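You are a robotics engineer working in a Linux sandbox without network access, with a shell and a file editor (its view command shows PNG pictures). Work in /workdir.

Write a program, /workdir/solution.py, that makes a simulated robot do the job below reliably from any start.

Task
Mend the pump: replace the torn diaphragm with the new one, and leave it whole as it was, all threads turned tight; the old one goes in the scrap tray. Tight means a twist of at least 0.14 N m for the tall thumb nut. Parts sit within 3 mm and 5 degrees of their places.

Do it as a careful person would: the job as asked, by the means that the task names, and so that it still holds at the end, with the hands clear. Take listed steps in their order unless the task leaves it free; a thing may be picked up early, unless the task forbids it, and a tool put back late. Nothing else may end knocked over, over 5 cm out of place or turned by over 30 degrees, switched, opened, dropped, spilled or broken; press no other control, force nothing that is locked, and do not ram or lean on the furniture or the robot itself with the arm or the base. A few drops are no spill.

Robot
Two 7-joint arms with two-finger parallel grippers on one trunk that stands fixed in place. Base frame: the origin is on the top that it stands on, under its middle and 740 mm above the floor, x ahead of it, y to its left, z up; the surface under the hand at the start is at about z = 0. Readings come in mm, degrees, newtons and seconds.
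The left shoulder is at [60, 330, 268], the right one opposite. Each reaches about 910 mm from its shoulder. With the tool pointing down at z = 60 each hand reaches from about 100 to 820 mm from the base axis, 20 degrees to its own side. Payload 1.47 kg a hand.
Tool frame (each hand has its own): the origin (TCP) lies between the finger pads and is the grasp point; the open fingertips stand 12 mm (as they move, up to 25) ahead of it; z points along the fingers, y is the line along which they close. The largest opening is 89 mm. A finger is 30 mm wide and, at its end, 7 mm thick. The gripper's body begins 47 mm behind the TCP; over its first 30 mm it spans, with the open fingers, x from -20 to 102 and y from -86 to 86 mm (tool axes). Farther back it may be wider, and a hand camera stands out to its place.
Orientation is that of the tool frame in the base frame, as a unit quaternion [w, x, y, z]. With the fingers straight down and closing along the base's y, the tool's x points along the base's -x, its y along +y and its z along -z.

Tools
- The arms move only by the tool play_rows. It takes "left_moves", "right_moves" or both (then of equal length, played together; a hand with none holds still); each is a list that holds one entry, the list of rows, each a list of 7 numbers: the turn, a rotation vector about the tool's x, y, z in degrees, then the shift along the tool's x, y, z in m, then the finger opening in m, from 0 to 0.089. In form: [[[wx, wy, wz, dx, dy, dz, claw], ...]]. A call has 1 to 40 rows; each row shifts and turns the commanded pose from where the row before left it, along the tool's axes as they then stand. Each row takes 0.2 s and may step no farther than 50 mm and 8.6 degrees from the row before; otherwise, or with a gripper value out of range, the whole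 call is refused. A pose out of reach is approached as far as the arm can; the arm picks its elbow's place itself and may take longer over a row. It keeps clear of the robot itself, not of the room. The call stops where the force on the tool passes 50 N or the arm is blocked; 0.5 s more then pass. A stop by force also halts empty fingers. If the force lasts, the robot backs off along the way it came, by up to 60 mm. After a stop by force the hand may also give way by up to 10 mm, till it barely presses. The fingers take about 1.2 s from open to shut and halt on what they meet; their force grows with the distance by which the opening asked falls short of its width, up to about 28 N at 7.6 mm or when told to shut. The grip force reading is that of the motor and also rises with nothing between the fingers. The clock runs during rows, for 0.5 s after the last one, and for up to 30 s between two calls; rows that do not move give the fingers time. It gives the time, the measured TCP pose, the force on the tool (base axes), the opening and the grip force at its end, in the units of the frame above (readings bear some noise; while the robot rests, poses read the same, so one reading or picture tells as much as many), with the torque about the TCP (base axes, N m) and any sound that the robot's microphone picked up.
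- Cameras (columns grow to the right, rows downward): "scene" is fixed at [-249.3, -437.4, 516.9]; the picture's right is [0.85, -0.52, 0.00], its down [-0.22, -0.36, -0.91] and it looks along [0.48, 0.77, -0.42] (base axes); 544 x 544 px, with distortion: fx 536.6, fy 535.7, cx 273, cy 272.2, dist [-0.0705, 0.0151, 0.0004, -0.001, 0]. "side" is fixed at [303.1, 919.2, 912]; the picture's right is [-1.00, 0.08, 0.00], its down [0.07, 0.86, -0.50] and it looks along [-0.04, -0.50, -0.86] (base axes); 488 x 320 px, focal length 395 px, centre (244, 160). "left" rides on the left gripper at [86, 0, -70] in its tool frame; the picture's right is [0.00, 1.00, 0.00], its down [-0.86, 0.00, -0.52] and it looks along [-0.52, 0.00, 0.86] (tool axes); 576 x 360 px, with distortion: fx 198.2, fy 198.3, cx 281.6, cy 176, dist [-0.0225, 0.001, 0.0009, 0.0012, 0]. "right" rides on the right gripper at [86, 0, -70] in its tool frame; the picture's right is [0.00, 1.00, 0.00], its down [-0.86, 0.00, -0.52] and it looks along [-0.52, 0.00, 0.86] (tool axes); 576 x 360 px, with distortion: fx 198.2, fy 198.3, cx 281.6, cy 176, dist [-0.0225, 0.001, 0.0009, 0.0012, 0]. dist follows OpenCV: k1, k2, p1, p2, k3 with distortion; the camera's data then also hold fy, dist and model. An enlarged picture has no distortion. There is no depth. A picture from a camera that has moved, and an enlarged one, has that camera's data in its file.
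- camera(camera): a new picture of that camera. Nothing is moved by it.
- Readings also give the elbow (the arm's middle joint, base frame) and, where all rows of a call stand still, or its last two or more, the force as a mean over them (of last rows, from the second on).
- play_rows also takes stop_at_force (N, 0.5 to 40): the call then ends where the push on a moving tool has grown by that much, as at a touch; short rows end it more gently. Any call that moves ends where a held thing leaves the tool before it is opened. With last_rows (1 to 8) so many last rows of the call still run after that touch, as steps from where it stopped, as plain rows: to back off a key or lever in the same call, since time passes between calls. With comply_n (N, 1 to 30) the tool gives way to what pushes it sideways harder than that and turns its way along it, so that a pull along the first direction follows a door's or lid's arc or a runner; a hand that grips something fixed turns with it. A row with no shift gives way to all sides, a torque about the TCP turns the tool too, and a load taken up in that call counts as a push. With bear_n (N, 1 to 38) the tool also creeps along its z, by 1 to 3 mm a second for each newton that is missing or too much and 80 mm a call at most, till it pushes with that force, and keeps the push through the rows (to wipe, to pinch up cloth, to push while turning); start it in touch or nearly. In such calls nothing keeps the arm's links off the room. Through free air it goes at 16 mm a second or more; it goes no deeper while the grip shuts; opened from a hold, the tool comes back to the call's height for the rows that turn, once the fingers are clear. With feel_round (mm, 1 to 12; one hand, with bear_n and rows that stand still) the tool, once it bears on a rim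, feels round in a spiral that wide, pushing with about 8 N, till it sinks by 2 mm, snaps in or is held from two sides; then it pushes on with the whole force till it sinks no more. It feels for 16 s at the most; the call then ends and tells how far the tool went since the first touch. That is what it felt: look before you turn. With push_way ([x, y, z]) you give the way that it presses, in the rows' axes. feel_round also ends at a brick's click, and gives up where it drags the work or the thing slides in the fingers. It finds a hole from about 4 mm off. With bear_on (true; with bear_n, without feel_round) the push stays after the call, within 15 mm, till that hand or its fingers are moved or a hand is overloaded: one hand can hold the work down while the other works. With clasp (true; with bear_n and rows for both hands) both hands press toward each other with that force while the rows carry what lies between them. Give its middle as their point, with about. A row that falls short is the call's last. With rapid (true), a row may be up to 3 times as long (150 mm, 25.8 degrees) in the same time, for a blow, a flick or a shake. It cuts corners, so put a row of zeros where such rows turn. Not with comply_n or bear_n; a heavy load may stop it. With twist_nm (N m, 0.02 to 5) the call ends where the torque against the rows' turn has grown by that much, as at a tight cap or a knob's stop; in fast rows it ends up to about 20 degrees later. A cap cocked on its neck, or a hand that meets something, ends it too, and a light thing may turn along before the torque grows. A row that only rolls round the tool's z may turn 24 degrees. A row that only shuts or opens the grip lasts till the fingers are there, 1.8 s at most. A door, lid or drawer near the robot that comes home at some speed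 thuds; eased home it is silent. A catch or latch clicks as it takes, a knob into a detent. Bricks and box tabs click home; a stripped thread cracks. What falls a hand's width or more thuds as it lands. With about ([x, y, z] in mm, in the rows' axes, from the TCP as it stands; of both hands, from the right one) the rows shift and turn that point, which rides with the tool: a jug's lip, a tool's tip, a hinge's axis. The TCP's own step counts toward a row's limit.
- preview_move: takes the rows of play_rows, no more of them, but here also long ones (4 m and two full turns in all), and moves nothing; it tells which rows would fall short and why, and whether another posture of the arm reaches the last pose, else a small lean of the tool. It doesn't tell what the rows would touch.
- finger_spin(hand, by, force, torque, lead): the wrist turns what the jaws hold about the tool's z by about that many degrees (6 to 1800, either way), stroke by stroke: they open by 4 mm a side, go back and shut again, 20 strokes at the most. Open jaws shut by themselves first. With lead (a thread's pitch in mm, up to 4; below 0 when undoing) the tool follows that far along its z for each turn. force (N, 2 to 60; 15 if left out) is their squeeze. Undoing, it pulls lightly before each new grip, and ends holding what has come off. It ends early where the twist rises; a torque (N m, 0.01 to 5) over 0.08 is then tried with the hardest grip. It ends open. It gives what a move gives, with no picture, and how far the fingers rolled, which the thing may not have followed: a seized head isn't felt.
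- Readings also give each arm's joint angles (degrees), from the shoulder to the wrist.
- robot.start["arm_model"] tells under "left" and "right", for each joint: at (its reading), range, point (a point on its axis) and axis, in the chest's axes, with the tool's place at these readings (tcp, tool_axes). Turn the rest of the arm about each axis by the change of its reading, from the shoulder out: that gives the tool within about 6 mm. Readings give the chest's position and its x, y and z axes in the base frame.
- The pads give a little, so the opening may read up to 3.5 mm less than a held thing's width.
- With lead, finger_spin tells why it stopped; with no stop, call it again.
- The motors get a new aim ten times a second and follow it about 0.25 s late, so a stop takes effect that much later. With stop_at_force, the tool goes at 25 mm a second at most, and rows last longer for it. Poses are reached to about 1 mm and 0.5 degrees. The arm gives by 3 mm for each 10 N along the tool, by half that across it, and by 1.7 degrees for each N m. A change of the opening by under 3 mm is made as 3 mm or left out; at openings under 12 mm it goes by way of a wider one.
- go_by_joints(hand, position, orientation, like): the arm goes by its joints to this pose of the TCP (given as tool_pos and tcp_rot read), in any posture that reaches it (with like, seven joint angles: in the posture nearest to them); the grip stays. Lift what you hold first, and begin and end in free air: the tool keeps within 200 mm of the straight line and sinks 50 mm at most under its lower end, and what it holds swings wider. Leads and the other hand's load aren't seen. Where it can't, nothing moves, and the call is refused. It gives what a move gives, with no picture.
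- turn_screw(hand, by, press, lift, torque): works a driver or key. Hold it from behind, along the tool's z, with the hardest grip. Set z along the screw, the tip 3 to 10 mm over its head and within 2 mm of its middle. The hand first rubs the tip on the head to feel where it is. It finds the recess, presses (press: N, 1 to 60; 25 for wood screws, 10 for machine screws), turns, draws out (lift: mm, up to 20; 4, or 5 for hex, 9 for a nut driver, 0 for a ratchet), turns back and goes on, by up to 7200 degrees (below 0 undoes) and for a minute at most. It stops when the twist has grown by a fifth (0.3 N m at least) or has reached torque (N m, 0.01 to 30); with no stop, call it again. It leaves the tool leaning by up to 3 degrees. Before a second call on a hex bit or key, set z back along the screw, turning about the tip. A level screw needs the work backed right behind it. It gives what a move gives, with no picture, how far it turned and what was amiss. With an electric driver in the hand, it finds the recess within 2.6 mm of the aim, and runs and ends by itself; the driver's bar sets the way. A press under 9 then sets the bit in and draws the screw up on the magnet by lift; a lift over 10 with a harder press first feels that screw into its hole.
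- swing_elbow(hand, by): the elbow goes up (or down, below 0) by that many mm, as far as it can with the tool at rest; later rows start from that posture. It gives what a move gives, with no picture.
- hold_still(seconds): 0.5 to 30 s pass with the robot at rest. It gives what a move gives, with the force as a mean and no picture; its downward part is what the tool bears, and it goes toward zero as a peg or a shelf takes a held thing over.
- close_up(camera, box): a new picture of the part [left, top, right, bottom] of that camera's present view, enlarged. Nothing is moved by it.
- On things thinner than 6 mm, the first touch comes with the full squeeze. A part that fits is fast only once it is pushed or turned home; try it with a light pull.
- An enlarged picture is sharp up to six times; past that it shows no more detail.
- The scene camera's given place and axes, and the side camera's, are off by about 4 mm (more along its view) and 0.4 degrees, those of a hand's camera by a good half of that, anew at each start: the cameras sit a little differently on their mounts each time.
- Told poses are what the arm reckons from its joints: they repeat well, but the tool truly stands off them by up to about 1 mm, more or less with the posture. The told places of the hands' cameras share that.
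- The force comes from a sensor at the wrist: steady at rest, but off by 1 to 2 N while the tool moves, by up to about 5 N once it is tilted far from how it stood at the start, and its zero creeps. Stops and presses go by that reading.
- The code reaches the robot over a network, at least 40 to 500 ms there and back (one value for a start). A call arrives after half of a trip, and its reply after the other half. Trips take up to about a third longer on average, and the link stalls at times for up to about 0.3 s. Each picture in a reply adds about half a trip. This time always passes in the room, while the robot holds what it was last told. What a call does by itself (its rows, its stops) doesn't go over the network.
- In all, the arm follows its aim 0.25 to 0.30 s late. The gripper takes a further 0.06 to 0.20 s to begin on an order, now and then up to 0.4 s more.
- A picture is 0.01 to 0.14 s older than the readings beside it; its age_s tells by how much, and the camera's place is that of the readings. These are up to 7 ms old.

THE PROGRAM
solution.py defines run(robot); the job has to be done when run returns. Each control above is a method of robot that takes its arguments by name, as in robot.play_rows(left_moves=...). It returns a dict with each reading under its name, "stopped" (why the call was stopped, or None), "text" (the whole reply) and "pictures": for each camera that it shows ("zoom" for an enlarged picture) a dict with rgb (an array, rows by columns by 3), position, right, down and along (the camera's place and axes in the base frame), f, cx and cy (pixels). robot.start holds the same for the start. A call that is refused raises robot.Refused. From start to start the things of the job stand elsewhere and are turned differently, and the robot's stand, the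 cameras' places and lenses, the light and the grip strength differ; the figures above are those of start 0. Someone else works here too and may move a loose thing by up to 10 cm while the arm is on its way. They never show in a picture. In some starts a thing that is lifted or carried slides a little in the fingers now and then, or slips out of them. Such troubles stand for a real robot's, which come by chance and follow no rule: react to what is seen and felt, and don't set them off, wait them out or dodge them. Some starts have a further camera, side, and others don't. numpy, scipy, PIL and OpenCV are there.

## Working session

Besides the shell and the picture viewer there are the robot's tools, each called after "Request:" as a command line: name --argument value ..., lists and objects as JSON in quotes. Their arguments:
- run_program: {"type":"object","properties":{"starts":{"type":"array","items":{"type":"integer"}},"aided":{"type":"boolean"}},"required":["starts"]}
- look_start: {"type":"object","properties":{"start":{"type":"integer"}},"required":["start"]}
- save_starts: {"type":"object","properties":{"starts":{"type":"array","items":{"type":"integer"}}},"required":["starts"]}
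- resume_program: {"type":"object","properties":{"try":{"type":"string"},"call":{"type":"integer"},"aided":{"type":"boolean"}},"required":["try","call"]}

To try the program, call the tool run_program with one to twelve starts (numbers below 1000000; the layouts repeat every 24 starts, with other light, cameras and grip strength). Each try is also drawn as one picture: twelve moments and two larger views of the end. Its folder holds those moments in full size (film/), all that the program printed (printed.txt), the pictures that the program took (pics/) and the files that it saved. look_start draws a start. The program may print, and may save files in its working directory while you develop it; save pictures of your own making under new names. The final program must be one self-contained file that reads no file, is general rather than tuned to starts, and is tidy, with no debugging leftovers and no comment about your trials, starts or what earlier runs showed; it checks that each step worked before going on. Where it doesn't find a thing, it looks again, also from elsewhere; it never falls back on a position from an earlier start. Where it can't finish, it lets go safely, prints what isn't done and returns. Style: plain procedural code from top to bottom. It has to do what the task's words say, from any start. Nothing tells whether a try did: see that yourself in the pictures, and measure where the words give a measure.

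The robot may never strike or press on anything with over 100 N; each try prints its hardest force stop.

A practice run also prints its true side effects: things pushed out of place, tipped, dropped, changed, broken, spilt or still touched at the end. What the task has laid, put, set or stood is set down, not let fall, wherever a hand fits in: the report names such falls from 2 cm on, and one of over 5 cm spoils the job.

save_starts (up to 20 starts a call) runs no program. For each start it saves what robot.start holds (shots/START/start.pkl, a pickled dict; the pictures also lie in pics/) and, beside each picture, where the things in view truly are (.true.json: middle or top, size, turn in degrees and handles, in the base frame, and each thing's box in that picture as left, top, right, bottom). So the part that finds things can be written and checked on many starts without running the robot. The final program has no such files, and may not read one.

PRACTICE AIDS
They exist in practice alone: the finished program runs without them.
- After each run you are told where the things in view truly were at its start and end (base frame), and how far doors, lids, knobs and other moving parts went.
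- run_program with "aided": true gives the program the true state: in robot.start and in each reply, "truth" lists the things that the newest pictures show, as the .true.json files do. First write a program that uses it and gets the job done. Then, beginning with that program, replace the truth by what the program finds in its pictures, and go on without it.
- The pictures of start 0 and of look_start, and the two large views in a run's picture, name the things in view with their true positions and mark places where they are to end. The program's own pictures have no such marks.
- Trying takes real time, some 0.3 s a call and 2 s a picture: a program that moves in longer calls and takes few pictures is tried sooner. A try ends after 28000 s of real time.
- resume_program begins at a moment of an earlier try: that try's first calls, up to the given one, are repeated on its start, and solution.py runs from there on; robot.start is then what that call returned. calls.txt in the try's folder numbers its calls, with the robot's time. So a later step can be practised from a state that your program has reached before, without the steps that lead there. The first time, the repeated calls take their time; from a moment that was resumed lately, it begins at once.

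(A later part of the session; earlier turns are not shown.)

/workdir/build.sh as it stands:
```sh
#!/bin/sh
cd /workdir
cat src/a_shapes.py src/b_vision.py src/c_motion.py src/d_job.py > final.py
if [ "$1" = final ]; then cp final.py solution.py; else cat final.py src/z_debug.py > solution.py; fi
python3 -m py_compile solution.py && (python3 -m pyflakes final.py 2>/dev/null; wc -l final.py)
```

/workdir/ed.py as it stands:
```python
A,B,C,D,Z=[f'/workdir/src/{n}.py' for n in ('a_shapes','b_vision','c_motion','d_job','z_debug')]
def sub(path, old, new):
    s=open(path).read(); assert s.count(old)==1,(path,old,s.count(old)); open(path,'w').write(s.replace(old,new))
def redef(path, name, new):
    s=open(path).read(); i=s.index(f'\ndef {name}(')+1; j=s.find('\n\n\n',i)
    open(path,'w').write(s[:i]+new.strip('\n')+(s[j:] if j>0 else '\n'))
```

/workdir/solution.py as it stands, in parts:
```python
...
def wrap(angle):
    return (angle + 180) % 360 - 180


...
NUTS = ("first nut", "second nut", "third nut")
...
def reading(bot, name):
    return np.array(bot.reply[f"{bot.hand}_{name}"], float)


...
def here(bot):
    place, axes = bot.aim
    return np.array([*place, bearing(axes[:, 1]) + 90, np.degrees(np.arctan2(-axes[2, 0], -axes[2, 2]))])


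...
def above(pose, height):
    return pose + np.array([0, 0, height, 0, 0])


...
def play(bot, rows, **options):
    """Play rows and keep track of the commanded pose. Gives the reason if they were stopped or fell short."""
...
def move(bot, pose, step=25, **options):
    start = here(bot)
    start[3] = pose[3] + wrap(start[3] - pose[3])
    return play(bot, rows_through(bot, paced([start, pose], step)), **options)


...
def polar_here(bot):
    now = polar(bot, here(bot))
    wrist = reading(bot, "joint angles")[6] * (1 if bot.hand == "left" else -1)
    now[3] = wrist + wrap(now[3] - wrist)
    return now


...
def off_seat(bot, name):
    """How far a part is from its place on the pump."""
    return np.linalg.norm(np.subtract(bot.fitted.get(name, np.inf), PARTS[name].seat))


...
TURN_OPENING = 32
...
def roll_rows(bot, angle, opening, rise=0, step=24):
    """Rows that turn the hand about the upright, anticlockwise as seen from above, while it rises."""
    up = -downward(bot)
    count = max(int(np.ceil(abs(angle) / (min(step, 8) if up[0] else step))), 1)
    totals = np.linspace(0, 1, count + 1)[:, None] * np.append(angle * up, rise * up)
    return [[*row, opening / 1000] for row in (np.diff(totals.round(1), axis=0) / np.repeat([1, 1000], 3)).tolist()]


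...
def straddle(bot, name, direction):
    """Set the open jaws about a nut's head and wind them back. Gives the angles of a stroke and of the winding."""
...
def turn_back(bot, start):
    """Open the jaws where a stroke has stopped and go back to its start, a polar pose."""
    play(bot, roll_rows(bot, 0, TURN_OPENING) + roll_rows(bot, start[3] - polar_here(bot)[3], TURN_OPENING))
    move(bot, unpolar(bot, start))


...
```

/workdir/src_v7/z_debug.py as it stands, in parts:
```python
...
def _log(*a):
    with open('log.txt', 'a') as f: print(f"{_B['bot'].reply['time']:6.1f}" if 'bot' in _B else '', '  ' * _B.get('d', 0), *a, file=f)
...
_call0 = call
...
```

```bash
cd /workdir && sed -n 1,400p src/d_job.py
```

```text
# ---------------------------------------------------------------- finding the things

ON_PUMP = 50


def photograph(bot, point=None, size=0, hiding=(), load=False):
    """A picture by the working hand's camera: all of its view, or the part within size of a point.

    What the hand holds is masked out, unless it is the load that is to be looked at.
    """
    if point is None:
        pic = call(bot, "camera", camera=bot.hand)["pictures"][bot.hand]
    else:
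        (place, axes), lens = measured(bot), bot.robot.start["pictures"][bot.hand]
        lens = dict(lens, position=place + axes @ CAMERA_AT, axes=CAMERA_AXES @ axes.T, mount=np.zeros(6))
        frame = np.array(lens["rgb"].shape[1::-1])
        zoom = np.clip(2 * size * lens["f"] / np.linalg.norm(point[:3] - lens["position"]) / frame[1], 1 / 6, 0.85)
        half = zoom * frame / 2
        middle = np.clip(project(lens, point[:3]), half, frame - half)
        pic = call(bot, "close_up", camera=bot.hand, box=[*map(float, middle - half), *map(float, middle + half)])
        pic = pic["pictures"]["zoom"]
    if bot.held and not load:
        part = PARTS[bot.held]
        round_it = disc(max(s.radius for s in part.shape) + 2, -4, part.shape[-1].high, None)
        hiding = [*hiding, *corners([round_it], above(here(bot), -part.grip))]
    return prepare(pic, bot.mount[bot.hand], max(reading(bot, "gripper_width"), 0), bot.tint.get(bot.hand), hiding)


def take_hand(bot, hand):
    bot.hand = hand
    bot.aim, bot.opening = measured(bot), float(np.clip(reading(bot, "gripper_width"), 0, 89))


def survey(bot):
    """Raise the hand where it stands and look all round."""
    pose = here(bot)
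    pose[2] = 470
    move(bot, pose, 40)
    pose, views = polar_here(bot), []
    for roll in np.copysign(1, pose[3]) * np.array([135, 45, -45, -135]):
        by_joints(bot, np.array([*pose[:3], roll, 0]))
        views.append(photograph(bot))
    bot.tint[bot.hand] = np.median([view["table"][1:3] for view in views], 0)
    bot.views += views


def stand_aside(bot):
    """Draw the hand in over its own base, out of the other's way."""
    outward, _, _, roll, _ = polar_here(bot)
    if not by_joints(bot, np.array([outward, 150, 540, roll, 0])):
        raise Unfinished(f"the {bot.hand} arm finds no way aside")


def pump_shape(bot):
    return PUMP + [s for name, seat in bot.fitted.items() for s in shifted(SHAPES[name], *seat)]


def pump_names(bot):
    return ["pump", *bot.fitted]


def pump_top(bot):
    return to_base(bot.at["pump"], [0, 0, 130])


def set_pump(bot, pose):
    bot.at["pump"] = pose
    for name, seat in bot.fitted.items():
        bot.at[name] = np.append(to_base(pose, seat), pose[3])


def set_fitted(bot, name, rise):
    bot.fitted[name] = np.add(PARTS[name].seat, [0.0, 0.0, rise])
    set_pump(bot, bot.at["pump"])


def off_seat(bot, name):
    """How far a part is from its place on the pump."""
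    return np.linalg.norm(np.subtract(bot.fitted.get(name, np.inf), PARTS[name].seat))


def spot_in_views(bot, views, solids, step, yaws=range(0, 360, 8)):
    """The likeliest pose of a shape on the table, clear of the robot, in wide views."""
    poses, scores = search(views, solids, bot.table * [1, 1, 0, 0], 780, step, yaws, edges=0)
    possible = (on_table(bot, poses[..., :3]) > 0) & (gap(TRUNK, poses[..., :3]) > 35)
    return best_of(poses, np.where(possible, scores, -1))[0]


def find_table(bot):
    """The table's pose, mainly by its edges, since the floor may look alike. Both arms stand on it."""
    poses, scores = search(bot.views, TABLE, np.array([50, 0, 0, 0]), 500, 10, np.arange(0, 180, 1.5), edges=8)
    feet = np.column_stack([list(BASES.values()), [0, 0]])
    fitting = [side_gap(TABLE[0], to_local(pose, feet)).max() < -30 for pose in poses.reshape(-1, 4)]
    return best_of(poses, np.where(fitting, scores.ravel(), -1))[0]


def find_things(bot):
    """Note roughly where the large things stand. The table's y points to its front, where the tray is."""
    bot.table = find_table(bot)
    set_pump(bot, spot_in_views(bot, bot.views, pump_shape(bot), 10))
    bot.at["tray"] = spot_in_views(bot, bot.views, TRAY, 10)
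    bot.table[3] += 180 * (to_local(bot.table, bot.at["tray"][:3])[1] < 0)


def find_leaflet(bot):
    """Look from high over the back of the table for the leaflet that faces its front, so as to keep clear of it."""
    middle = to_base(bot.table, [0, -60, 470])
    spots = level_grid(middle, 6, 40, middle[2]).reshape(-1, 3)
    spots = spots[on_table(bot, spots) > 200]
    approach(bot, [rolled(bot, spot, 0, [0])[0] for spot in spots], prices=np.linalg.norm(spots - middle, axis=1))
    survey(bot)
    pose = spot_in_views(bot, bot.views[-4:], LEAFLET, 14, bot.table[3] + np.arange(140, 221, 8))
    bot.at["leaflet"], _ = best_of(*search(bot.views, LEAFLET, pose, 60, 4, pose[3] + np.arange(-12, 13, 1.5)))


def view_from_above(bot, point, heights, shun=()):
    """Bring the camera over a point, best at the first of the heights and at a yaw well away from those to shun."""
    goals, prices = [], []
    for (rank, height), back, yaw in itertools.product(enumerate(heights), (40, 0, -60), range(0, 360, 20)):
        goals.append([*(point[:2] - back * unit(yaw)), point[2] + height, yaw, 0])
        prices.append(25 * rank + 0.4 * abs(back - 40) + 3 * max([0, *(100 - abs(wrap(yaw - old)) for old in shun)]))
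    return approach(bot, goals, prices=np.array(prices)) is not None


def check_pump(bot):
    """Measure the pump's place anew from where the hand is. False if it isn't seen where it was."""
    pics, solids, slack = [photograph(bot, pump_top(bot) + [0, 0, 15], 75)], pump_shape(bot), (1.5, 1.5, 0.5, 0.7)
    fits = [refine(pics, solids, bot.at["pump"], slack)]
    if fits[0][2] < 0.68:
        fits.append(refine(pics, solids, locate(pics, solids, bot.at["pump"], 15, 10)[0], slack))
    pose, _, share = max(fits, key=lambda fit: fit[2])
    if share > 0.55:
        set_pump(bot, pose)
    return share > 0.55


def calibrate(bot):
    """Work out how the camera sits on the hand, from views of the pump at several yaws."""
    for least in (0.75, 0.7, 0.6):
        find(bot, "pump")
        pics, yaws = [], []
        for _ in range(4):
            if pics:
                view_from_above(bot, pump_top(bot), (120, 170), yaws[1:] or yaws)
            pics.append(photograph(bot, pump_top(bot), 80))
            bot.views.append(photograph(bot))
            yaws.append(here(bot)[3])
        pose, mount, share = fit_mount(pics, pump_shape(bot), bot.at["pump"])
        if share > least:
            bot.mount[bot.hand] = mount
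            return set_pump(bot, pose)
    raise Unfinished("the pump doesn't look as it should")


def see_pump(bot, guess, span):
    pic = photograph(bot, to_base(guess, [0, 0, 130]), span + 40)
    pose, score = locate([pic], pump_shape(bot), guess, span, 40 if span < 150 else 180)
    if score > 0.3:
        set_pump(bot, pose)
    return score > 0.3


def see(bot, name, guess, span):
    """Look from where the hand is for a loose thing within a span of a guess, and note where it is."""
    if name == "pump":
        return see_pump(bot, guess, span)
    others = [other for other in ("pump", *PARTS) if other not in (name, bot.held, *bot.astray)]
    pieces = [piece for other in others for piece in corners(SHAPES[other], bot.at[other])]
    pic = photograph(bot, guess[:3] + [0, 0, 10], span + 53, [p for p in pieces if p[:, 2].max() > guess[2] + 2])
    near_board = name in PARTS and np.linalg.norm(guess[:2] - bot.at["board"][:2]) < span + 150
    turn = 0 if "diaphragm" in name else 20 if span < 30 else 180
    fits = []
    for height in {guess[2]} if guess[2] > ON_PUMP else {guess[2], 0, near_board * BOARD[0].high}:
        start = np.array([*guess[:2], height, guess[3]])
        if name in NUTS:
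            fits.append((*locate_nut(pic, start, span), height))
        else:
            fits.append((*locate([pic], SHAPES[name], start, span, turn), UPRIGHT, height))
    pose, score, tilt, height = max(fits, key=lambda fit: fit[1])
    if score < (0.66 if name in NUTS else 0.45 if name in PARTS else 0.25):
        return False
    bot.at[name], bot.tilt[name] = np.array([*pose[:2], height, pose[3]]), tilt
    bot.astray.discard(name)
    return True


def see_on_pump(bot, name):
    """Look from where the hand is for a part that has slipped onto the pump: in its place, over it or beside it."""
    part, pump = PARTS[name], bot.at["pump"]
    pic = photograph(bot, pump_top(bot) + [0, 0, 15], 75)
    on_studs = STUD_TOP - part.seat[2]
    fits = []
    for rise in (LOOSE,) if name in NUTS else (0, 5) if part.yaws is None else (0, on_studs / 2, on_studs):
        start = np.append(to_base(pump, np.add(part.seat, [0, 0, rise])), pump[3])
        span = 20 if rise and name not in NUTS else 4
        fits.append((*locate([pic], part.shape, start, span, 10 * bool(part.yaws)), rise))
    pose, score, rise = max(fits, key=lambda fit: fit[1])
    if score < 0.5:
        return name in NUTS and see(bot, name, pump + [0, 0, part.seat[2], 0], 45)
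    bot.astray.discard(name)
    bot.tilt[name] = UPRIGHT
    set_fitted(bot, name, rise)
    if np.linalg.norm(pose[:2] - bot.at[name][:2]) > 2.2:
        bot.fitted[name][:2] = to_local(pump, pose[:3])[:2]
        set_pump(bot, pump)
    return True


def look_round(bot, name, last):
    """Look from high up at all of the table that the arm can work on, the places near the last one first."""
    spots = level_grid(last, 5, 200, 0).reshape(-1, 3)
    for spot in sorted(spots[on_table(bot, spots) > -50], key=lambda spot: np.linalg.norm(spot - last[:3])):
        outward = spot[:2] - BASES[bot.hand]
        distance = np.linalg.norm(outward)
        if 150 < distance < 650:
            lookout = np.append(BASES[bot.hand] + outward * min(1, 330 / distance), 390)
            approach(bot, rolled(bot, lookout, 0, (-110, -80, 80, 110)))
            if see(bot, name, np.append(spot, 0), 160 if name == "pump" else 120):
                return True
    return False


def look_for(bot, name):
    """Look for a thing that may not be where it was: near there from several sides, then all over the table."""
    last, top = bot.at[name] * [1, 1, 0, 1], np.array([0, 0, 130 if name == "pump" else 0])
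    near_pump = name in PARTS and np.linalg.norm(last[:2] - pump_top(bot)[:2]) < 130
    yaws = []
    for _ in range(3 * near_pump):
        view_from_above(bot, pump_top(bot), (100, 140), yaws)
        yaws.append(here(bot)[3])
        if see_on_pump(bot, name):
            return True
    yaws = []
    beside_pump = [np.array([*to_base(bot.at["pump"], [x, y, 0])[:2], 0, 0]) for x in (10, -130) for y in (-100, 100)]
    for spot, span in [(last, 110), (last, 180), (last, 250), *[(spot, 90) for spot in beside_pump if name in NUTS]]:
        view_from_above(bot, spot[:3] + top, (180, 220, 130), yaws[-2:])
        yaws.append(here(bot)[3])
        if see(bot, name, spot, span):
            return True
    return look_round(bot, name, last)


def find(bot, name):
    if not look_for(bot, name):
        raise Unfinished(f"the {name} isn't found")


# ---------------------------------------------------------------- handling the parts

LEAN = 12
TRIES = 12


def seat_lean(bot, name):
    """The hand's lean at a part's seat: outward where that lies close under the arm's shoulder."""
    point = to_base(bot.at["pump"], np.add(PARTS[name].seat, [0, 0, PARTS[name].grip - 5]))
    cramped = np.linalg.norm(point[:2] - BASES[bot.hand]) < 148 or not forearm(bot, pinch(point, 0))[1]
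    return LEAN * cramped


def pump_grips(bot, name, seat, yaws=None):
    """Hand poses that hold a part at a place on the pump; if no yaws against the pump are given, at all that fit."""
    part, pump, lean = PARTS[name], bot.at["pump"], bot.held_lean if bot.held else seat_lean(bot, name)
    if yaws is None:
        yaws = TOWARD_STUDS if lean and "diaphragm" in name else part.pump_yaws
    return np.array([pinch(to_base(pump, np.add(seat, [0, 0, part.grip])), pump[3] + yaw, lean) for yaw in yaws])


def outward_prices(bot, goals):
    """A leaning hand does best with the wrist outermost."""
    return 2 * np.abs(polar(bot, goals)[:, 3]) * (goals[:, 4] > 0)


def can_tip(tilt, yaw, lean):
    """Whether a fallen nut can be tipped toward upright if gripped at this yaw against its own and this lean."""
    return lean > 0 and (tilt == UPSIDE_DOWN or tilt == LYING and abs(wrap(yaw)) < 90)


def grips(bot, name):
    """The hand poses that grip a part where it is, and their prices: best are those that suit its seat too."""
    part, pose, tilt = PARTS[name], bot.at[name], bot.tilt.get(name)
    if name in bot.fitted:
        goals = pump_grips(bot, name, bot.fitted[name])
        return goals, outward_prices(bot, goals)
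    yaws = np.array((0, 180) if tilt == LYING else part.yaws or range(0, 360, 15))
    prices = np.zeros(len(yaws))
    if part.yaws:
        there = pump_grips(bot, name, part.seat, yaws)
        prices = 8 * np.maximum(20 - clearance(bot, there, pump_names(bot)), 0) \
            + 8 * np.maximum(np.abs(polar(bot, there)[:, 3]) - 120, 0) \
            + sum(400 * (np.abs(wrap(yaws - yaw)) < 10) for other, yaw in bot.unsuited if other == name)
    choices, suited = list(itertools.product(zip(yaws, prices), (0, LEAN, -LEAN, 2 * LEAN))), seat_lean(bot, name)
    goals = np.array([pinch(pose[:3] + [0, 0, part.grip], pose[3] + yaw, lean) for (yaw, _), lean in choices])
    prices = [-2000 - 5 * lean if can_tip(tilt, yaw, lean) else price + (1000 + 5 * abs(lean)) * (lean != suited)
              for (yaw, price), lean in choices]
    return goals, np.array(prices)


def rough_grips(bot, name):
    """Hand poses, with prices, that take hold of an awkwardly lying part somehow, only to bring it into the open."""
    pose = bot.at[name]
    height = FINGER_TIP + 1 if PARTS[name].wide > 2 * SHAPES[name][0].radius else PARTS[name].grip
    choices = np.array(list(itertools.product(range(0, 360, 15), range(-4 * LEAN, 3 * LEAN + 1, LEAN), (0, -8, 8))))
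    goals = [pinch(pose[:3] + [*(aside * unit(pose[3] + yaw)), height], pose[3] + yaw, lean)
             for yaw, lean, aside in choices]
    return np.array(goals), np.abs(unit(2 * choices[:, 0])[:, 1]) * 20 + np.abs(choices[:, 1:]) @ [1.5, 4]


def reach_for(bot, name, grips_of, hover):
    """Go over a part and look at it once more from there. Gives the hand's pose for the grip, or None.

    If it doesn't show from there, it will do that it has just been found in the same place from elsewhere.
    """
    rough, unmoved = grips_of == rough_grips, False
    for _ in range(TRIES):
        goals, prices = grips_of(bot, name)
        skip = pump_names(bot) if name in bot.fitted else [name, "board", "tray"]
        goal = approach(bot, goals, hover, skip, prices, rough)
        if goal is None and rough:
            goal = approach(bot, goals, hover, [*skip, *(set(PARTS) - set(bot.fitted))], prices, rough)
        if goal is None:
            return None
        straighten(bot, 10)
        tilt, place = bot.tilt.get(name), bot.at[name][:3]
        if not (check_pump(bot) if name in bot.fitted else see(bot, name, bot.at[name], 12) or unmoved):
            find(bot, "pump" if name in bot.fitted else name)
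            unmoved = np.linalg.norm(bot.at[name][:3] - place) < 8
            continue
        changes = grips_of(bot, name)[0] - goal
        changes[:, 3] = wrap(changes[:, 3])
        change = changes[np.all(goals == goal, 1)][0] if rough else min(changes, key=np.linalg.norm)
        change[3] *= not rough
        if np.linalg.norm(change) < 25 and (rough or bot.tilt.get(name) == tilt):
            return goal + change
    return None


def pick_up(bot, name):
    """Grip a part and lift it straight up till it is clear. Gives whether the hand then holds it.

    A loose part that the proper grip has failed on is taken roughly the next time.
    """
    part, seated = PARTS[name], name in bot.fitted
    rough = name in bot.awkward and not seated
    hover, opening = 55 if not seated else 30 if name in NUTS else 70, part.wide if rough else part.opening
    set_jaws(bot, opening)
    goal = reach_for(bot, name, rough_grips if rough else grips, hover)
    if goal is None and (rough or seated):
        raise Unfinished(f"the hand can't get at the {name}")
    if goal is None or seated != (name in bot.fitted):
        bot.awkward.add(name)
        return False
    move(bot, above(goal, hover if rough else max(hover - 20, 30)))
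    if lower(bot, goal, 5) < goal[2] + (25 if rough else 6):
        set_jaws(bot, 0)
    width = reading(bot, "gripper_width")
    if not (0.6 * part.width < width < opening - 2 if rough else abs(width - part.width) < 3):
        bot.fitted.pop(name, None)
        bot.astray.add(name)
        bot.awkward ^= {name}
    elif name in NUTS and seated and lower(bot, above(goal, 9), 5) < goal[2] + 7:
        move(bot, goal, 4)
        set_fitted(bot, name, LOOSE - 2)
    else:
        bot.held, bot.held_yaw, bot.held_lean = name, goal[3] - bot.at[name][3], goal[4]
        bot.held_well = not rough and not bot.tilt.get(name) and goal[4] == seat_lean(bot, name)
        bot.tips = not rough and can_tip(bot.tilt.get(name), bot.held_yaw, goal[4])
        bot.awkward.discard(name)
        bot.fitted.pop(name, None)
        move(bot, above(goal, STUD_TOP + 8 + most_slide(part) - bot.at[name][2] if seated else 30), 10)
        return bot.held is not None
    set_jaws(bot, opening)
    move(bot, above(goal, hover))
    return False


def free_spots(bot, name):
    """Places for a part on the bare table, each with its price: best near the pump, in the open and in easy reach."""
    base = BASES[bot.hand]
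    reach = max(np.hypot(s.x, s.y) + s.radius for s in SHAPES[name])
    grid = level_grid(base, 50, 12, 0)
    bare = np.max([paint_map([view], "table", grid) for view in bot.views], 0)
    bare = cv2.erode(cv2.blur(np.float32(bare), (2, 2)), np.ones((2 * int(reach / 12) + 3,) * 2))
    room = np.minimum(gap(TRUNK, grid + [0, 0, 5]), on_table(bot, grid) - 30)
    for other, pose in bot.at.items():
        if other != name:
            room = np.minimum(room, np.min([side_gap(s, to_local(pose, grid)) for s in SHAPES[other]], 0))
    distance = np.linalg.norm(grid[..., :2] - base, axis=-1)
    toward_mast = -np.sign(base[1]) * bearing(grid[..., :2] - base)
    shortfalls = ((200, 0.6 - bare), (2, reach + 60 - room), (2, 150 - to_walls(bot, grid)),
                  (3, 290 - distance), (5, distance - 490), (25, toward_mast - 78))
    price = np.linalg.norm(grid - bot.at["pump"][:3], axis=-1) + sum(k * np.maximum(x, 0) for k, x in shortfalls)
    price += sum(200 * (np.linalg.norm(grid - spot, axis=-1) < 100) for other, spot in bot.parked if other == name)
    price[(room < reach + 32) | (distance < 230) | (distance > 600)] = np.inf
    spots = []
    while price.min() < np.inf and len(spots) < 100:
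        spots.append((grid.reshape(-1, 3)[price.argmin()], price.min()))
        price[np.linalg.norm(grid - spots[-1][0], axis=-1) < 35] = np.inf
```

```bash
cd /workdir && sed -n 400,745p src/d_job.py; cat src/z_debug.py
```

```text
        price[np.linalg.norm(grid - spots[-1][0], axis=-1) < 35] = np.inf
    return spots


def let_go(bot, rise):
    """Open the jaws on a part that stands, and rise."""
    name, bot.held = bot.held, None
    bot.fallen.discard(name)
    set_jaws(bot, max(PARTS[name].opening, reading(bot, "gripper_width") + 8))
    move(bot, above(here(bot), rise), 15)


def set_down(bot, goal, height):
    """Lower the held part to a surface at about this height. If it is felt to stand, leave it there and look at it."""
    name = bot.held
    move(bot, above(goal, 30))
    if bot.held and lower(bot, above(goal, -10)) < goal[2] - 7:
        move(bot, above(goal, 30))
    elif bot.held:
        place = goal[:2] - FINGER_TIP * unit(goal[4])[1] * unit(goal[3])
        bot.at[name] = np.array([*place, height, goal[3] - bot.held_yaw])
        let_go(bot, 55)
        if not see(bot, name, bot.at[name], 12 if bot.held_well else 30):
            bot.astray.add(name)


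def parking_poses(bot):
    """Hand poses, with prices, that put the held part on the table where it can be gripped properly afterwards.

    A fallen nut is tipped onto its foot, or else laid so that it can be.
    """
    name, lying, goals, prices = bot.held, bot.tilt.get(bot.held) == LYING, [], []
    ways = [(roll, bot.held_lean, 2 * abs(wrap(roll - bot.held_yaw)) * lying) for roll in range(-135, 136, 30)]
    if bot.tips:
        ways = [(roll, bot.held_lean - LYING + short, 10 * short + 5 * abs(roll))
                for roll in (0, -20, 20) for short in (0, 5, 10)] + [(*way[:2], 2000 + way[2]) for way in ways]
    for (spot, price), (roll, lean, extra) in itertools.product(free_spots(bot, name), ways):
        goals += rolled(bot, spot + [0, 0, PARTS[name].grip], lean, [roll])
        cramped = max(400 - np.linalg.norm(spot[:2] - BASES[bot.hand]), 0) * (lean < -2 * LEAN)
        prices.append(price + extra + 5 * cramped)
    goals = np.reshape(goals, (-1, 5))
    proper = goals * [1, 1, 0, 1, 0] + [0, 0, PARTS[name].grip + 2, 0, seat_lean(bot, name)]
    return goals, prices + 20 * np.maximum(10 - clearance(bot, proper), 0) * (not bot.held_well)


def park(bot):
    """Put the held part on the table, best not where it has been put before."""
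    name = bot.held
    for _ in range(5):
        goals, prices = parking_poses(bot)
        goal = approach(bot, goals, 30, prices=prices) if len(goals) else None
        if goal is not None:
            bot.parked.append((name, goal[:3] * [1, 1, 0]))
            set_down(bot, goal, 0)
        if not bot.held:
            return
    raise Unfinished(f"there is no place to put the {name}")


def held_offset(bot):
    """How the held part has shifted and turned in the jaws, as far as that is clearly seen."""
    part, place, yaw = PARTS[bot.held], reading(bot, "tool_pos"), here(bot)[3]
    meant = np.append(place - pinch(np.array([0, 0, part.grip]), yaw, bot.held_lean)[:3], yaw - bot.held_yaw)
    pic = photograph(bot, place - [0, 0, 20], 60 if part.yaws else 30, load=True)
    slack = (2, 2, 3, 2) if part.yaws else (0.2, 0.2, 3, 0)
    fits = [refine([pic], part.shape, meant - [0, 0, slide, 0], slack) for slide in np.arange(0, most_slide(part), 4)]
    pose, _, share = max(fits, key=lambda fit: fit[2])
    return np.append(pose - meant, 0) * (share > 0.5)


def insert(bot):
    """Put the held part in its place on the pump, feeling for the studs if it lands on them.

    It is let go only if it has gone down to the height of its seat, or a nut to the start of its thread.
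    """
    name, part = bot.held, PARTS[bot.held]
    rise = LOOSE if name in NUTS else 0
    seat = np.add(part.seat, [0, 0, rise])
    on_studs = STUD_TOP - seat[2]
    hover = on_studs + most_slide(part) + 9
    for _ in range(3):
        goals = pump_grips(bot, name, seat, [bot.held_yaw] if part.yaws else None)
        goal = approach(bot, goals, hover, pump_names(bot), outward_prices(bot, goals), squeeze=True)
        if bot.held and goal is None:
            bot.unsuited.append((name, bot.held_yaw))
        if not bot.held or goal is None:
            return
        yaw = goal[3] - bot.at["pump"][3]
        if check_pump(bot):
            break
        find(bot, "pump")
    else:
        return
    goal = pump_grips(bot, name, seat, [yaw])[0]
    if bot.held and "diaphragm" not in name:
        goal -= held_offset(bot)
    move(bot, above(goal, on_studs + 12), 8)
    for force in (4, 8, 12):
        short = lower(bot, above(goal, -3), force) - goal[2] if bot.held else 0
        if bot.held and (abs(short - on_studs) < 3.5 or "diaphragm" in name and 3.5 <= short < 7):
            play(bot, [[0] * 7] * 2, bear_n=5 if name in NUTS else 8, feel_round=4, push_way=downward(bot).tolist())
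            bot.aim = measured(bot)
            goal[[0, 1, 3]] = here(bot)[[0, 1, 3]]
            short = here(bot)[2] - goal[2]
        if short < 3.5:
            break
    if bot.held and short < 3.5:
        set_fitted(bot, name, rise)
        let_go(bot, 30 if name in NUTS else 70)
    else:
        move(bot, above(goal, hover), 10)


# ---------------------------------------------------------------- the thumb nuts

TURN_GRIP = 39.5
TURN_OPENING = 32


def turning_grips(bot, name):
    """Hand poses round a nut's head, with prices. Strokes swing the elbow least if they begin from the middle roll."""
    point = bot.at[name][:3] + [0, 0, TURN_GRIP]
    goals = np.array(rolled(bot, point)) + [0, 0, 0, 0, seat_lean(bot, name)]
    return goals, 2 * np.abs(polar(bot, goals)[:, 3])


def roll_rows(bot, angle, opening, rise=0, step=24):
    """Rows that turn the hand about the upright, anticlockwise as seen from above, while it rises."""
    up = -downward(bot)
    count = max(int(np.ceil(abs(angle) / (min(step, 8) if up[0] else step))), 1)
    totals = np.linspace(0, 1, count + 1)[:, None] * np.append(angle * up, rise * up)
    return [[*row, opening / 1000] for row in (np.diff(totals.round(1), axis=0) / np.repeat([1, 1000], 3)).tolist()]


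def stroke_rows(bot, angle):
    """Grip a nut, turn it along its thread of 1 mm pitch, let go and turn back."""
    return roll_rows(bot, 0, 0) + roll_rows(bot, angle, 0, angle / 360) \
        + roll_rows(bot, 0, TURN_OPENING) + roll_rows(bot, -angle, TURN_OPENING)


def straddle(bot, name, direction):
    """Set the open jaws about a nut's head and wind them back. Gives the angles of a stroke and of the winding."""
    set_jaws(bot, TURN_OPENING)
    for _ in range(3):
        goal = reach_for(bot, name, turning_grips, 24)
        if goal is None:
            raise Unfinished(f"the hand can't get at the {name}")
        move(bot, above(goal, 18))
        if lower(bot, goal, 5) < goal[2] + 2:
            break
        move(bot, above(goal, 24))
    else:
        raise Unfinished(f"the jaws don't get round the {name}")
    free = {}
    for way in (-1, 1):
        poses = goal + np.outer(way * np.arange(8, 81 if goal[4] else 300, 8), [0, 0, 0, 1, 0])
        rolls = polar_here(bot)[3] + poses[:, 3] - goal[3]
        clear = np.cumprod((clearance(bot, poses, pump_names(bot)) > -12) & (np.abs(rolls) < 150)).sum()
        reached = in_reach(bot, poses[:clear])[0] if clear else 0
        free[way] = 8 * (reached if reached == clear and not goal[4] else max(reached - 3, 0))
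    stroke = min(free[-1] + free[1], 240)
    if stroke < 16:
        raise Unfinished(f"there is no room to turn the {name}")
    back = np.clip(stroke / 2 + direction * polar_here(bot)[3], stroke - free[direction], free[-direction])
    play(bot, roll_rows(bot, -direction * back, TURN_OPENING))
    return direction * stroke, -direction * back


def withdraw(bot, wound):
    """Take the open jaws off a nut the way they came."""
    play(bot, roll_rows(bot, -wound, TURN_OPENING))
    move(bot, above(here(bot), 20))


def turn_back(bot, start):
    """Open the jaws where a stroke has stopped and go back to its start, a polar pose."""
    play(bot, roll_rows(bot, 0, TURN_OPENING) + roll_rows(bot, start[3] - polar_here(bot)[3], TURN_OPENING))
    move(bot, unpolar(bot, start))


def make_stroke(bot, start, angle, **options):
    """Make a stroke from a polar pose, which then follows the thread. Gives the angle that the nut was turned."""
    stopped = play(bot, stroke_rows(bot, angle), **options)
    turned = polar_here(bot)[3] - start[3] if stopped else angle
    start[2] = max(start[2] + turned / 360, PARTS[NUTS[0]].seat[2] + TURN_GRIP)
    if stopped:
        turn_back(bot, start)
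    elif np.linalg.norm(bot.aim[0] - unpolar(bot, start)[:3]) > 0.3:
        move(bot, unpolar(bot, start))
    return turned


def unscrew(bot, name):
    """Turn a nut back till it should sit loose on its stud."""
    stroke, wound = straddle(bot, name, 1)
    start, rise = polar_here(bot), off_seat(bot, name)
    for _ in range(int(3600 / stroke)):
        if rise < LOOSE + 0.6:
            rise += make_stroke(bot, start, stroke) / 360
    withdraw(bot, wound)
    set_fitted(bot, name, LOOSE)


def tighten(bot, stroke):
    """Turn a seated nut on slowly till the jaws nearly slip. Gives whether the twist needed was felt."""
    start = polar_here(bot)
    for twist in (0.2, 0.17, 0.15):
        stopped = play(bot, roll_rows(bot, 0, 0) + roll_rows(bot, max(stroke, -48), 0, step=2), twist_nm=twist)
        on_axis = np.linalg.norm(here(bot)[:2] - unpolar(bot, start)[:2]) < 2.5
        turn_back(bot, start)
        if stopped and "torque" in stopped and on_axis:
            return True
    return False


def fasten(bot, name):
    """Run a nut down its stud and turn it tight. If it binds early it is backed off; if never, it is looked for."""
    stroke, wound = straddle(bot, name, -1)
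    start, rise, tight = polar_here(bot), off_seat(bot, name), False
    for _ in range(int(-4000 / stroke)):
        if not tight:
            turned = make_stroke(bot, start, stroke, twist_nm=0.1)
            rise += turned / 360
            tight = turned != stroke and tighten(bot, stroke)
    withdraw(bot, wound)
    set_fitted(bot, name, 0)
    if not tight:
        del bot.fitted[name]
        bot.astray.add(name)
    elif rise > 1:
        unscrew(bot, name)


# ---------------------------------------------------------------- the job

def get_ready(bot):
    """Find the things, pick the arm that is nearer to the pump and put the other out of the way."""
    for hand in BASES:
        take_hand(bot, hand)
        survey(bot)
    find_things(bot)
    near, far = sorted(BASES, key=lambda hand: np.linalg.norm(BASES[hand] - bot.at["pump"][:2]))
    take_hand(bot, far)
    stand_aside(bot)
    take_hand(bot, near)
    find_leaflet(bot)
    bot.at["board"] = spot_in_views(bot, bot.views, BOARD + shifted(NEW, 0, 0, BOARD[0].high), 7)
    bot.at["new diaphragm"] = bot.at["board"] + [0, 0, BOARD[0].high, 0]
    calibrate(bot)
    find(bot, "new diaphragm")
    find(bot, "tray")


def take_off(bot, name):
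    """Take a part off the pump and put it on the table. A nut that isn't found is looked for again when needed."""
    for _ in range(TRIES):
        if name in bot.astray and name in NUTS and not look_for(bot, name):
            return
        if name in bot.astray:
            find(bot, name)
        if bot.at[name][2] < ON_PUMP:
            return
        if name in NUTS and off_seat(bot, name) < LOOSE:
            unscrew(bot, name)
        if pick_up(bot, name):
            park(bot)
    raise Unfinished(f"the {name} doesn't come off")


def scrap(bot, name):
    """Take a part out of the pump and lay it in the tray."""
    floor = TRAY[0].high
    for _ in range(TRIES):
        if name in bot.astray:
            find(bot, name)
        if not bot.held and not pick_up(bot, name):
            continue
        tray, goals, prices = bot.at["tray"], [], []
        for x, y, lean in itertools.product((0, -18, 18), (0, -10, 10), (0, 6, 12, 18)):
            goals += rolled(bot, to_base(tray, [x, y, floor + PARTS[name].grip]), lean)
            prices += [2 * np.hypot(x, y) + 20 * abs(lean - bot.held_lean)] * (len(goals) - len(prices))
        goal = approach(bot, goals, 55, ["tray"], np.array(prices))
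        if bot.held and (goal is None or not see(bot, "tray", tray, 130)):
            find(bot, "tray")
        elif bot.held and np.linalg.norm(bot.at["tray"][:2] - tray[:2]) < 10:
            set_down(bot, goal, floor)
            if not bot.held and name not in bot.astray:
                return
    raise Unfinished(f"the {name} doesn't get into the tray")


def put_on(bot, name):
    """Put a part in its place on the pump; a nut is turned tight. What is gripped askew is first put down anew."""
    for _ in range(TRIES):
        if name in bot.astray:
            find(bot, name)
        if off_seat(bot, name) < 1 and name not in bot.fallen:
            return
        if name in NUTS and name not in bot.fallen and off_seat(bot, name) < LOOSE + 1:
            fasten(bot, name)
        elif pick_up(bot, name) and bot.held_well:
            insert(bot)
        if bot.held:
            park(bot)
    raise Unfinished(f"the {name} doesn't go into its place")


def leave_off(bot):
    """Put down what the hand holds and take the hand clear."""
    try:
        if bot.held:
            park(bot)
    except (Unfinished, bot.robot.Refused):
        if lower(bot, above(here(bot), -here(bot)[2])) > 10 and bot.held:
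            let_go(bot, 55)
    if "pump" in bot.at:
        view_from_above(bot, pump_top(bot), (200, 150))


def run(robot):
    bot = SimpleNamespace(robot=robot, reply=robot.start, views=[], tint={}, at={}, tilt={}, held=None,
                          astray=set(), fallen=set(), awkward=set(), unsuited=[], parked=[],
                          mount={hand: np.zeros(6) for hand in BASES},
                          fitted={name: part.seat for name, part in PARTS.items() if name != "new diaphragm"})
    steps = [*[(take_off, name, "take off") for name in (*NUTS, "pump head", "valve plate")],
             (scrap, "torn diaphragm", "scrap"),
             *[(put_on, name, "fit") for name in ("new diaphragm", "valve plate", "pump head", *NUTS)]]
    can_wait = [(scrap, "torn diaphragm"), *[(put_on, name) for name in NUTS]]
    try:
        get_ready(bot)
        while steps:
            step, name, _ = steps[0]
            try:
                step(bot, name)
            except Unfinished:
                if bot.held or "torn diaphragm" in bot.fitted or (step, name) not in can_wait:
                    raise
                can_wait.remove((step, name))
                steps.append(steps[0])
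            steps.pop(0)
        print("The pump is mended and the torn diaphragm lies in the scrap tray.")
    except (Unfinished, robot.Refused) as reason:
        print(f"Stopped: {reason}. Not done:", ", ".join(f"{verb} the {name}" for _, name, verb in steps))
    leave_off(bot)


# ==== debug wrappers (development only)
import time as _t, traceback as _tb, pickle as _pk
np.set_printoptions(suppress=True, precision=2, linewidth=200)
_B = {}
def _log(*a):
    with open('log.txt', 'a') as f: print(f"{_B['bot'].reply['time']:6.1f}" if 'bot' in _B else '', '  ' * _B.get('d', 0), *a, file=f)
def _short(x):
    if isinstance(x, np.ndarray): return str(x.round(2)) if x.size < 8 else f'<{x.shape}>'
    if isinstance(x, (float, np.floating)): return f'{x:.2f}'
    if isinstance(x, tuple) and len(x) < 4: return '(' + ', '.join(_short(y) for y in x) + ')'
    if isinstance(x, (str, int, bool, np.bool_, np.integer, type(None))): return str(x)[:170]
    return '.'
def _wrap(name, enter=False):
    f = globals()[name]
    def g(*a, **k):
        if a and isinstance(a[0], SimpleNamespace): _B['bot'] = a[0]
        if enter: _log('>', name, *[_short(x) for x in a[1:] if _short(x) != '.'])
        _B['d'] = _B.get('d', 0) + 1; t = _t.process_time()
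        try: r = f(*a, **k)
        finally: _B['d'] -= 1
        if not (name in ('refine', 'locate') and _B.get('inloc')): _log(name, *[_short(x) for x in a[1:] if _short(x) != '.' and not enter], '->', _short(r if name != 'refine' or 'mount_slack' in k else r[::2]), f'cpu{_t.process_time() - t:.1f}' if _t.process_time() - t > 1 else '')
        return r
    globals()[name] = g
_locate0 = locate
def locate(*a):
    old = _B.get('inloc'); _B['inloc'] = True
    try: return _locate0(*a)
    finally: _B['inloc'] = old
for _n in ('get_ready', 'take_off', 'scrap', 'put_on', 'look_for', 'fasten', 'unscrew', 'insert', 'pick_up', 'park'): _wrap(_n, True)
for _n in ('locate', 'refine', 'approach', 'lower', 'straddle', 'tighten', 'see_on_pump', 'held_offset', 'spot_in_views', 'fit_mount', 'locate_nut'): _wrap(_n)
_straighten0 = straighten
def straighten(bot, *s):
    a = reading(bot, 'joint angles')[2]; _straighten0(bot, *s)
    if abs(a) > 20: _log('STRAIGHT', round(a), '->', reading(bot, 'joint angles').round())
_approach0 = approach
def approach(bot, *a, **k):
    r = _approach0(bot, *a, **k)
    if r is None:
        _B['k'] = _B.get('k', 0) + 1
        if _B['k'] < 4: _pk.dump(({n: v for n, v in vars(bot).items() if n not in ('robot', 'views', 'picture', 'reply')}, {n: v for n, v in bot.reply.items() if n != 'pictures'}, a, k), open(f"fail{_B['k']}.pkl", 'wb'))
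    return r
_photograph0 = photograph
def photograph(bot, *a, **k):
    pic = _photograph0(bot, *a, **k)
    import sys as _s
    _B.setdefault('meta', []).append(dict(by=_s._getframe(1).f_code.co_name, time=bot.reply['time'], at=dict(bot.at), fitted=dict(bot.fitted), held=bot.held, mount=pic['mount'], tint=bot.tint.get(bot.hand), width=float(reading(bot, 'gripper_width')), hand=here(bot), position=pic['position'], f=pic['f']))
    _pk.dump(_B['meta'], open('meta.pkl', 'wb'))
    return pic
_fit_mount0 = fit_mount
def fit_mount(*a):
    _B['inloc'] = True
    try: return _fit_mount0(*a)
    finally: _B['inloc'] = False
_call0 = call
def call(bot, tool, **k):
    _B['bot'] = bot; _B['n'] = _B.get('n', 0) + 1
    name = bot.held; r = _call0(bot, tool, **k)
    if name and not bot.held: _log('LOST', name, reading(bot, 'tool_pos'))
    if tool == 'preview_move' and 'short' in r['text']: _log('PREVIEW', len(k[bot.hand + '_moves'][0]), re.sub(r'(, \d+)+ ', '.. ', r['text'][r['text'].find('row'):])[:150].replace('\n', ' '))
    if r.get('stopped'): _log('STOP', r['stopped'][11:90], reading(bot, 'tool_pos'), 'F', reading(bot, 'ft_force'), 'T', reading(bot, 'torque')[2], 'w', reading(bot, 'gripper_width'))
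    if 'heard' in r['text']: _log('HEARD', r['text'][r['text'].find('heard'):][:40].replace('\n', ' '))
    if tool in ('close_up', 'camera'):
        tr = [(t['name'][:9], t['centre'], t['yaw'], t['tilt']) for t in r.get('truth', []) if 'centre' in t]
        new = [t for t in tr if t not in _B.setdefault('tr', [])]; _B['tr'] += new
        _log('pic call', _B['n'], 'at', reading(bot, 'tool_pos'), 'roll %.0f' % polar_here(bot)[3], 'elb %.0f' % ((reading(bot, 'elbow')[:2] - BASES[bot.hand]) @ unit(polar(bot, here(bot))[0] + 90)), *(['TRUTH', new] if new else []))
    return r
_make_stroke0 = make_stroke
def make_stroke(bot, start, angle, **k):
    r = _make_stroke0(bot, start, angle, **k); _B['turned'] = _B.get('turned', 0) + r
    _B['dev'] = max(_B.get('dev', 0), np.linalg.norm(reading(bot, 'tool_pos') - unpolar(bot, start)[:3])); return r
_withdraw0 = withdraw
def withdraw(bot, *a):
    _log('TURNED', round(_B.pop('turned', 0) / 360, 2), 'dev', round(_B.pop('dev', 0), 1), 'J', reading(bot, 'joint angles').round()); _withdraw0(bot, *a)
_play0 = play
def play(bot, rows, **k):
    r = _play0(bot, rows, **k)
    if r == SHORT and 'bear_n' not in k: _log('SHORT', reading(bot, 'tool_pos'), bot.reply['text'][:200].replace('\n', ' '))
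    return r
_run0 = run
def run(robot):
    try: _run0(robot)
    except Exception: _log(_tb.format_exc()); raise
    _log('END cpu', round(_t.process_time()))
```

```bash
cd /workdir && python3 - <<'E'
exec(open('/workdir/ed.py').read())
sub(D, "for twist in (0.2, 0.17, 0.15):", "for twist in (0.24, 0.2, 0.17, 0.15):")
E
cat > dev/probe2.py <<'E'


def _nut_yaw(bot, name):
    r = _call0(bot, 'camera', camera=bot.hand)
    c = [t for t in r.get('truth', []) if 'nut' in t['name'] and np.linalg.norm(np.array(t['centre'][:2]) - bot.at[name][:2]) < 10]
    return c[0]['yaw'] if c else np.nan
def _probe(bot, name):
    stroke, wound = straddle(bot, name, -1)
    play(bot, roll_rows(bot, -wound, TURN_OPENING))
    start = polar_here(bot)
    y0, t0, out = _nut_yaw(bot, name), reading(bot, 'torque')[2], []
    play(bot, roll_rows(bot, 0, 0) + roll_rows(bot, 30, 0, step=3))
    for k in range(17):
        play(bot, roll_rows(bot, -3, 0) + roll_rows(bot, 0, 0) * 2)
        t = reading(bot, 'torque')[2] - t0
        out.append(f"{wrap(_nut_yaw(bot, name) - y0):.0f}:{t * 100:.0f}")
    turn_back(bot, start)
    _log('PROBE', name, 'grasp', reading(bot, 'grasp_force'), ' '.join(out))
    move(bot, above(here(bot), 20))
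_leave_off1 = leave_off
def leave_off(bot):
    if all(off_seat(bot, n) < 1 for n in (*NUTS, 'new diaphragm')):
        for n in NUTS: _probe(bot, n)
    _leave_off1(bot)
E
./build.sh && cat dev/probe2.py >> solution.py && python3 -m py_compile solution.py
```

```text
1559 final.py
```

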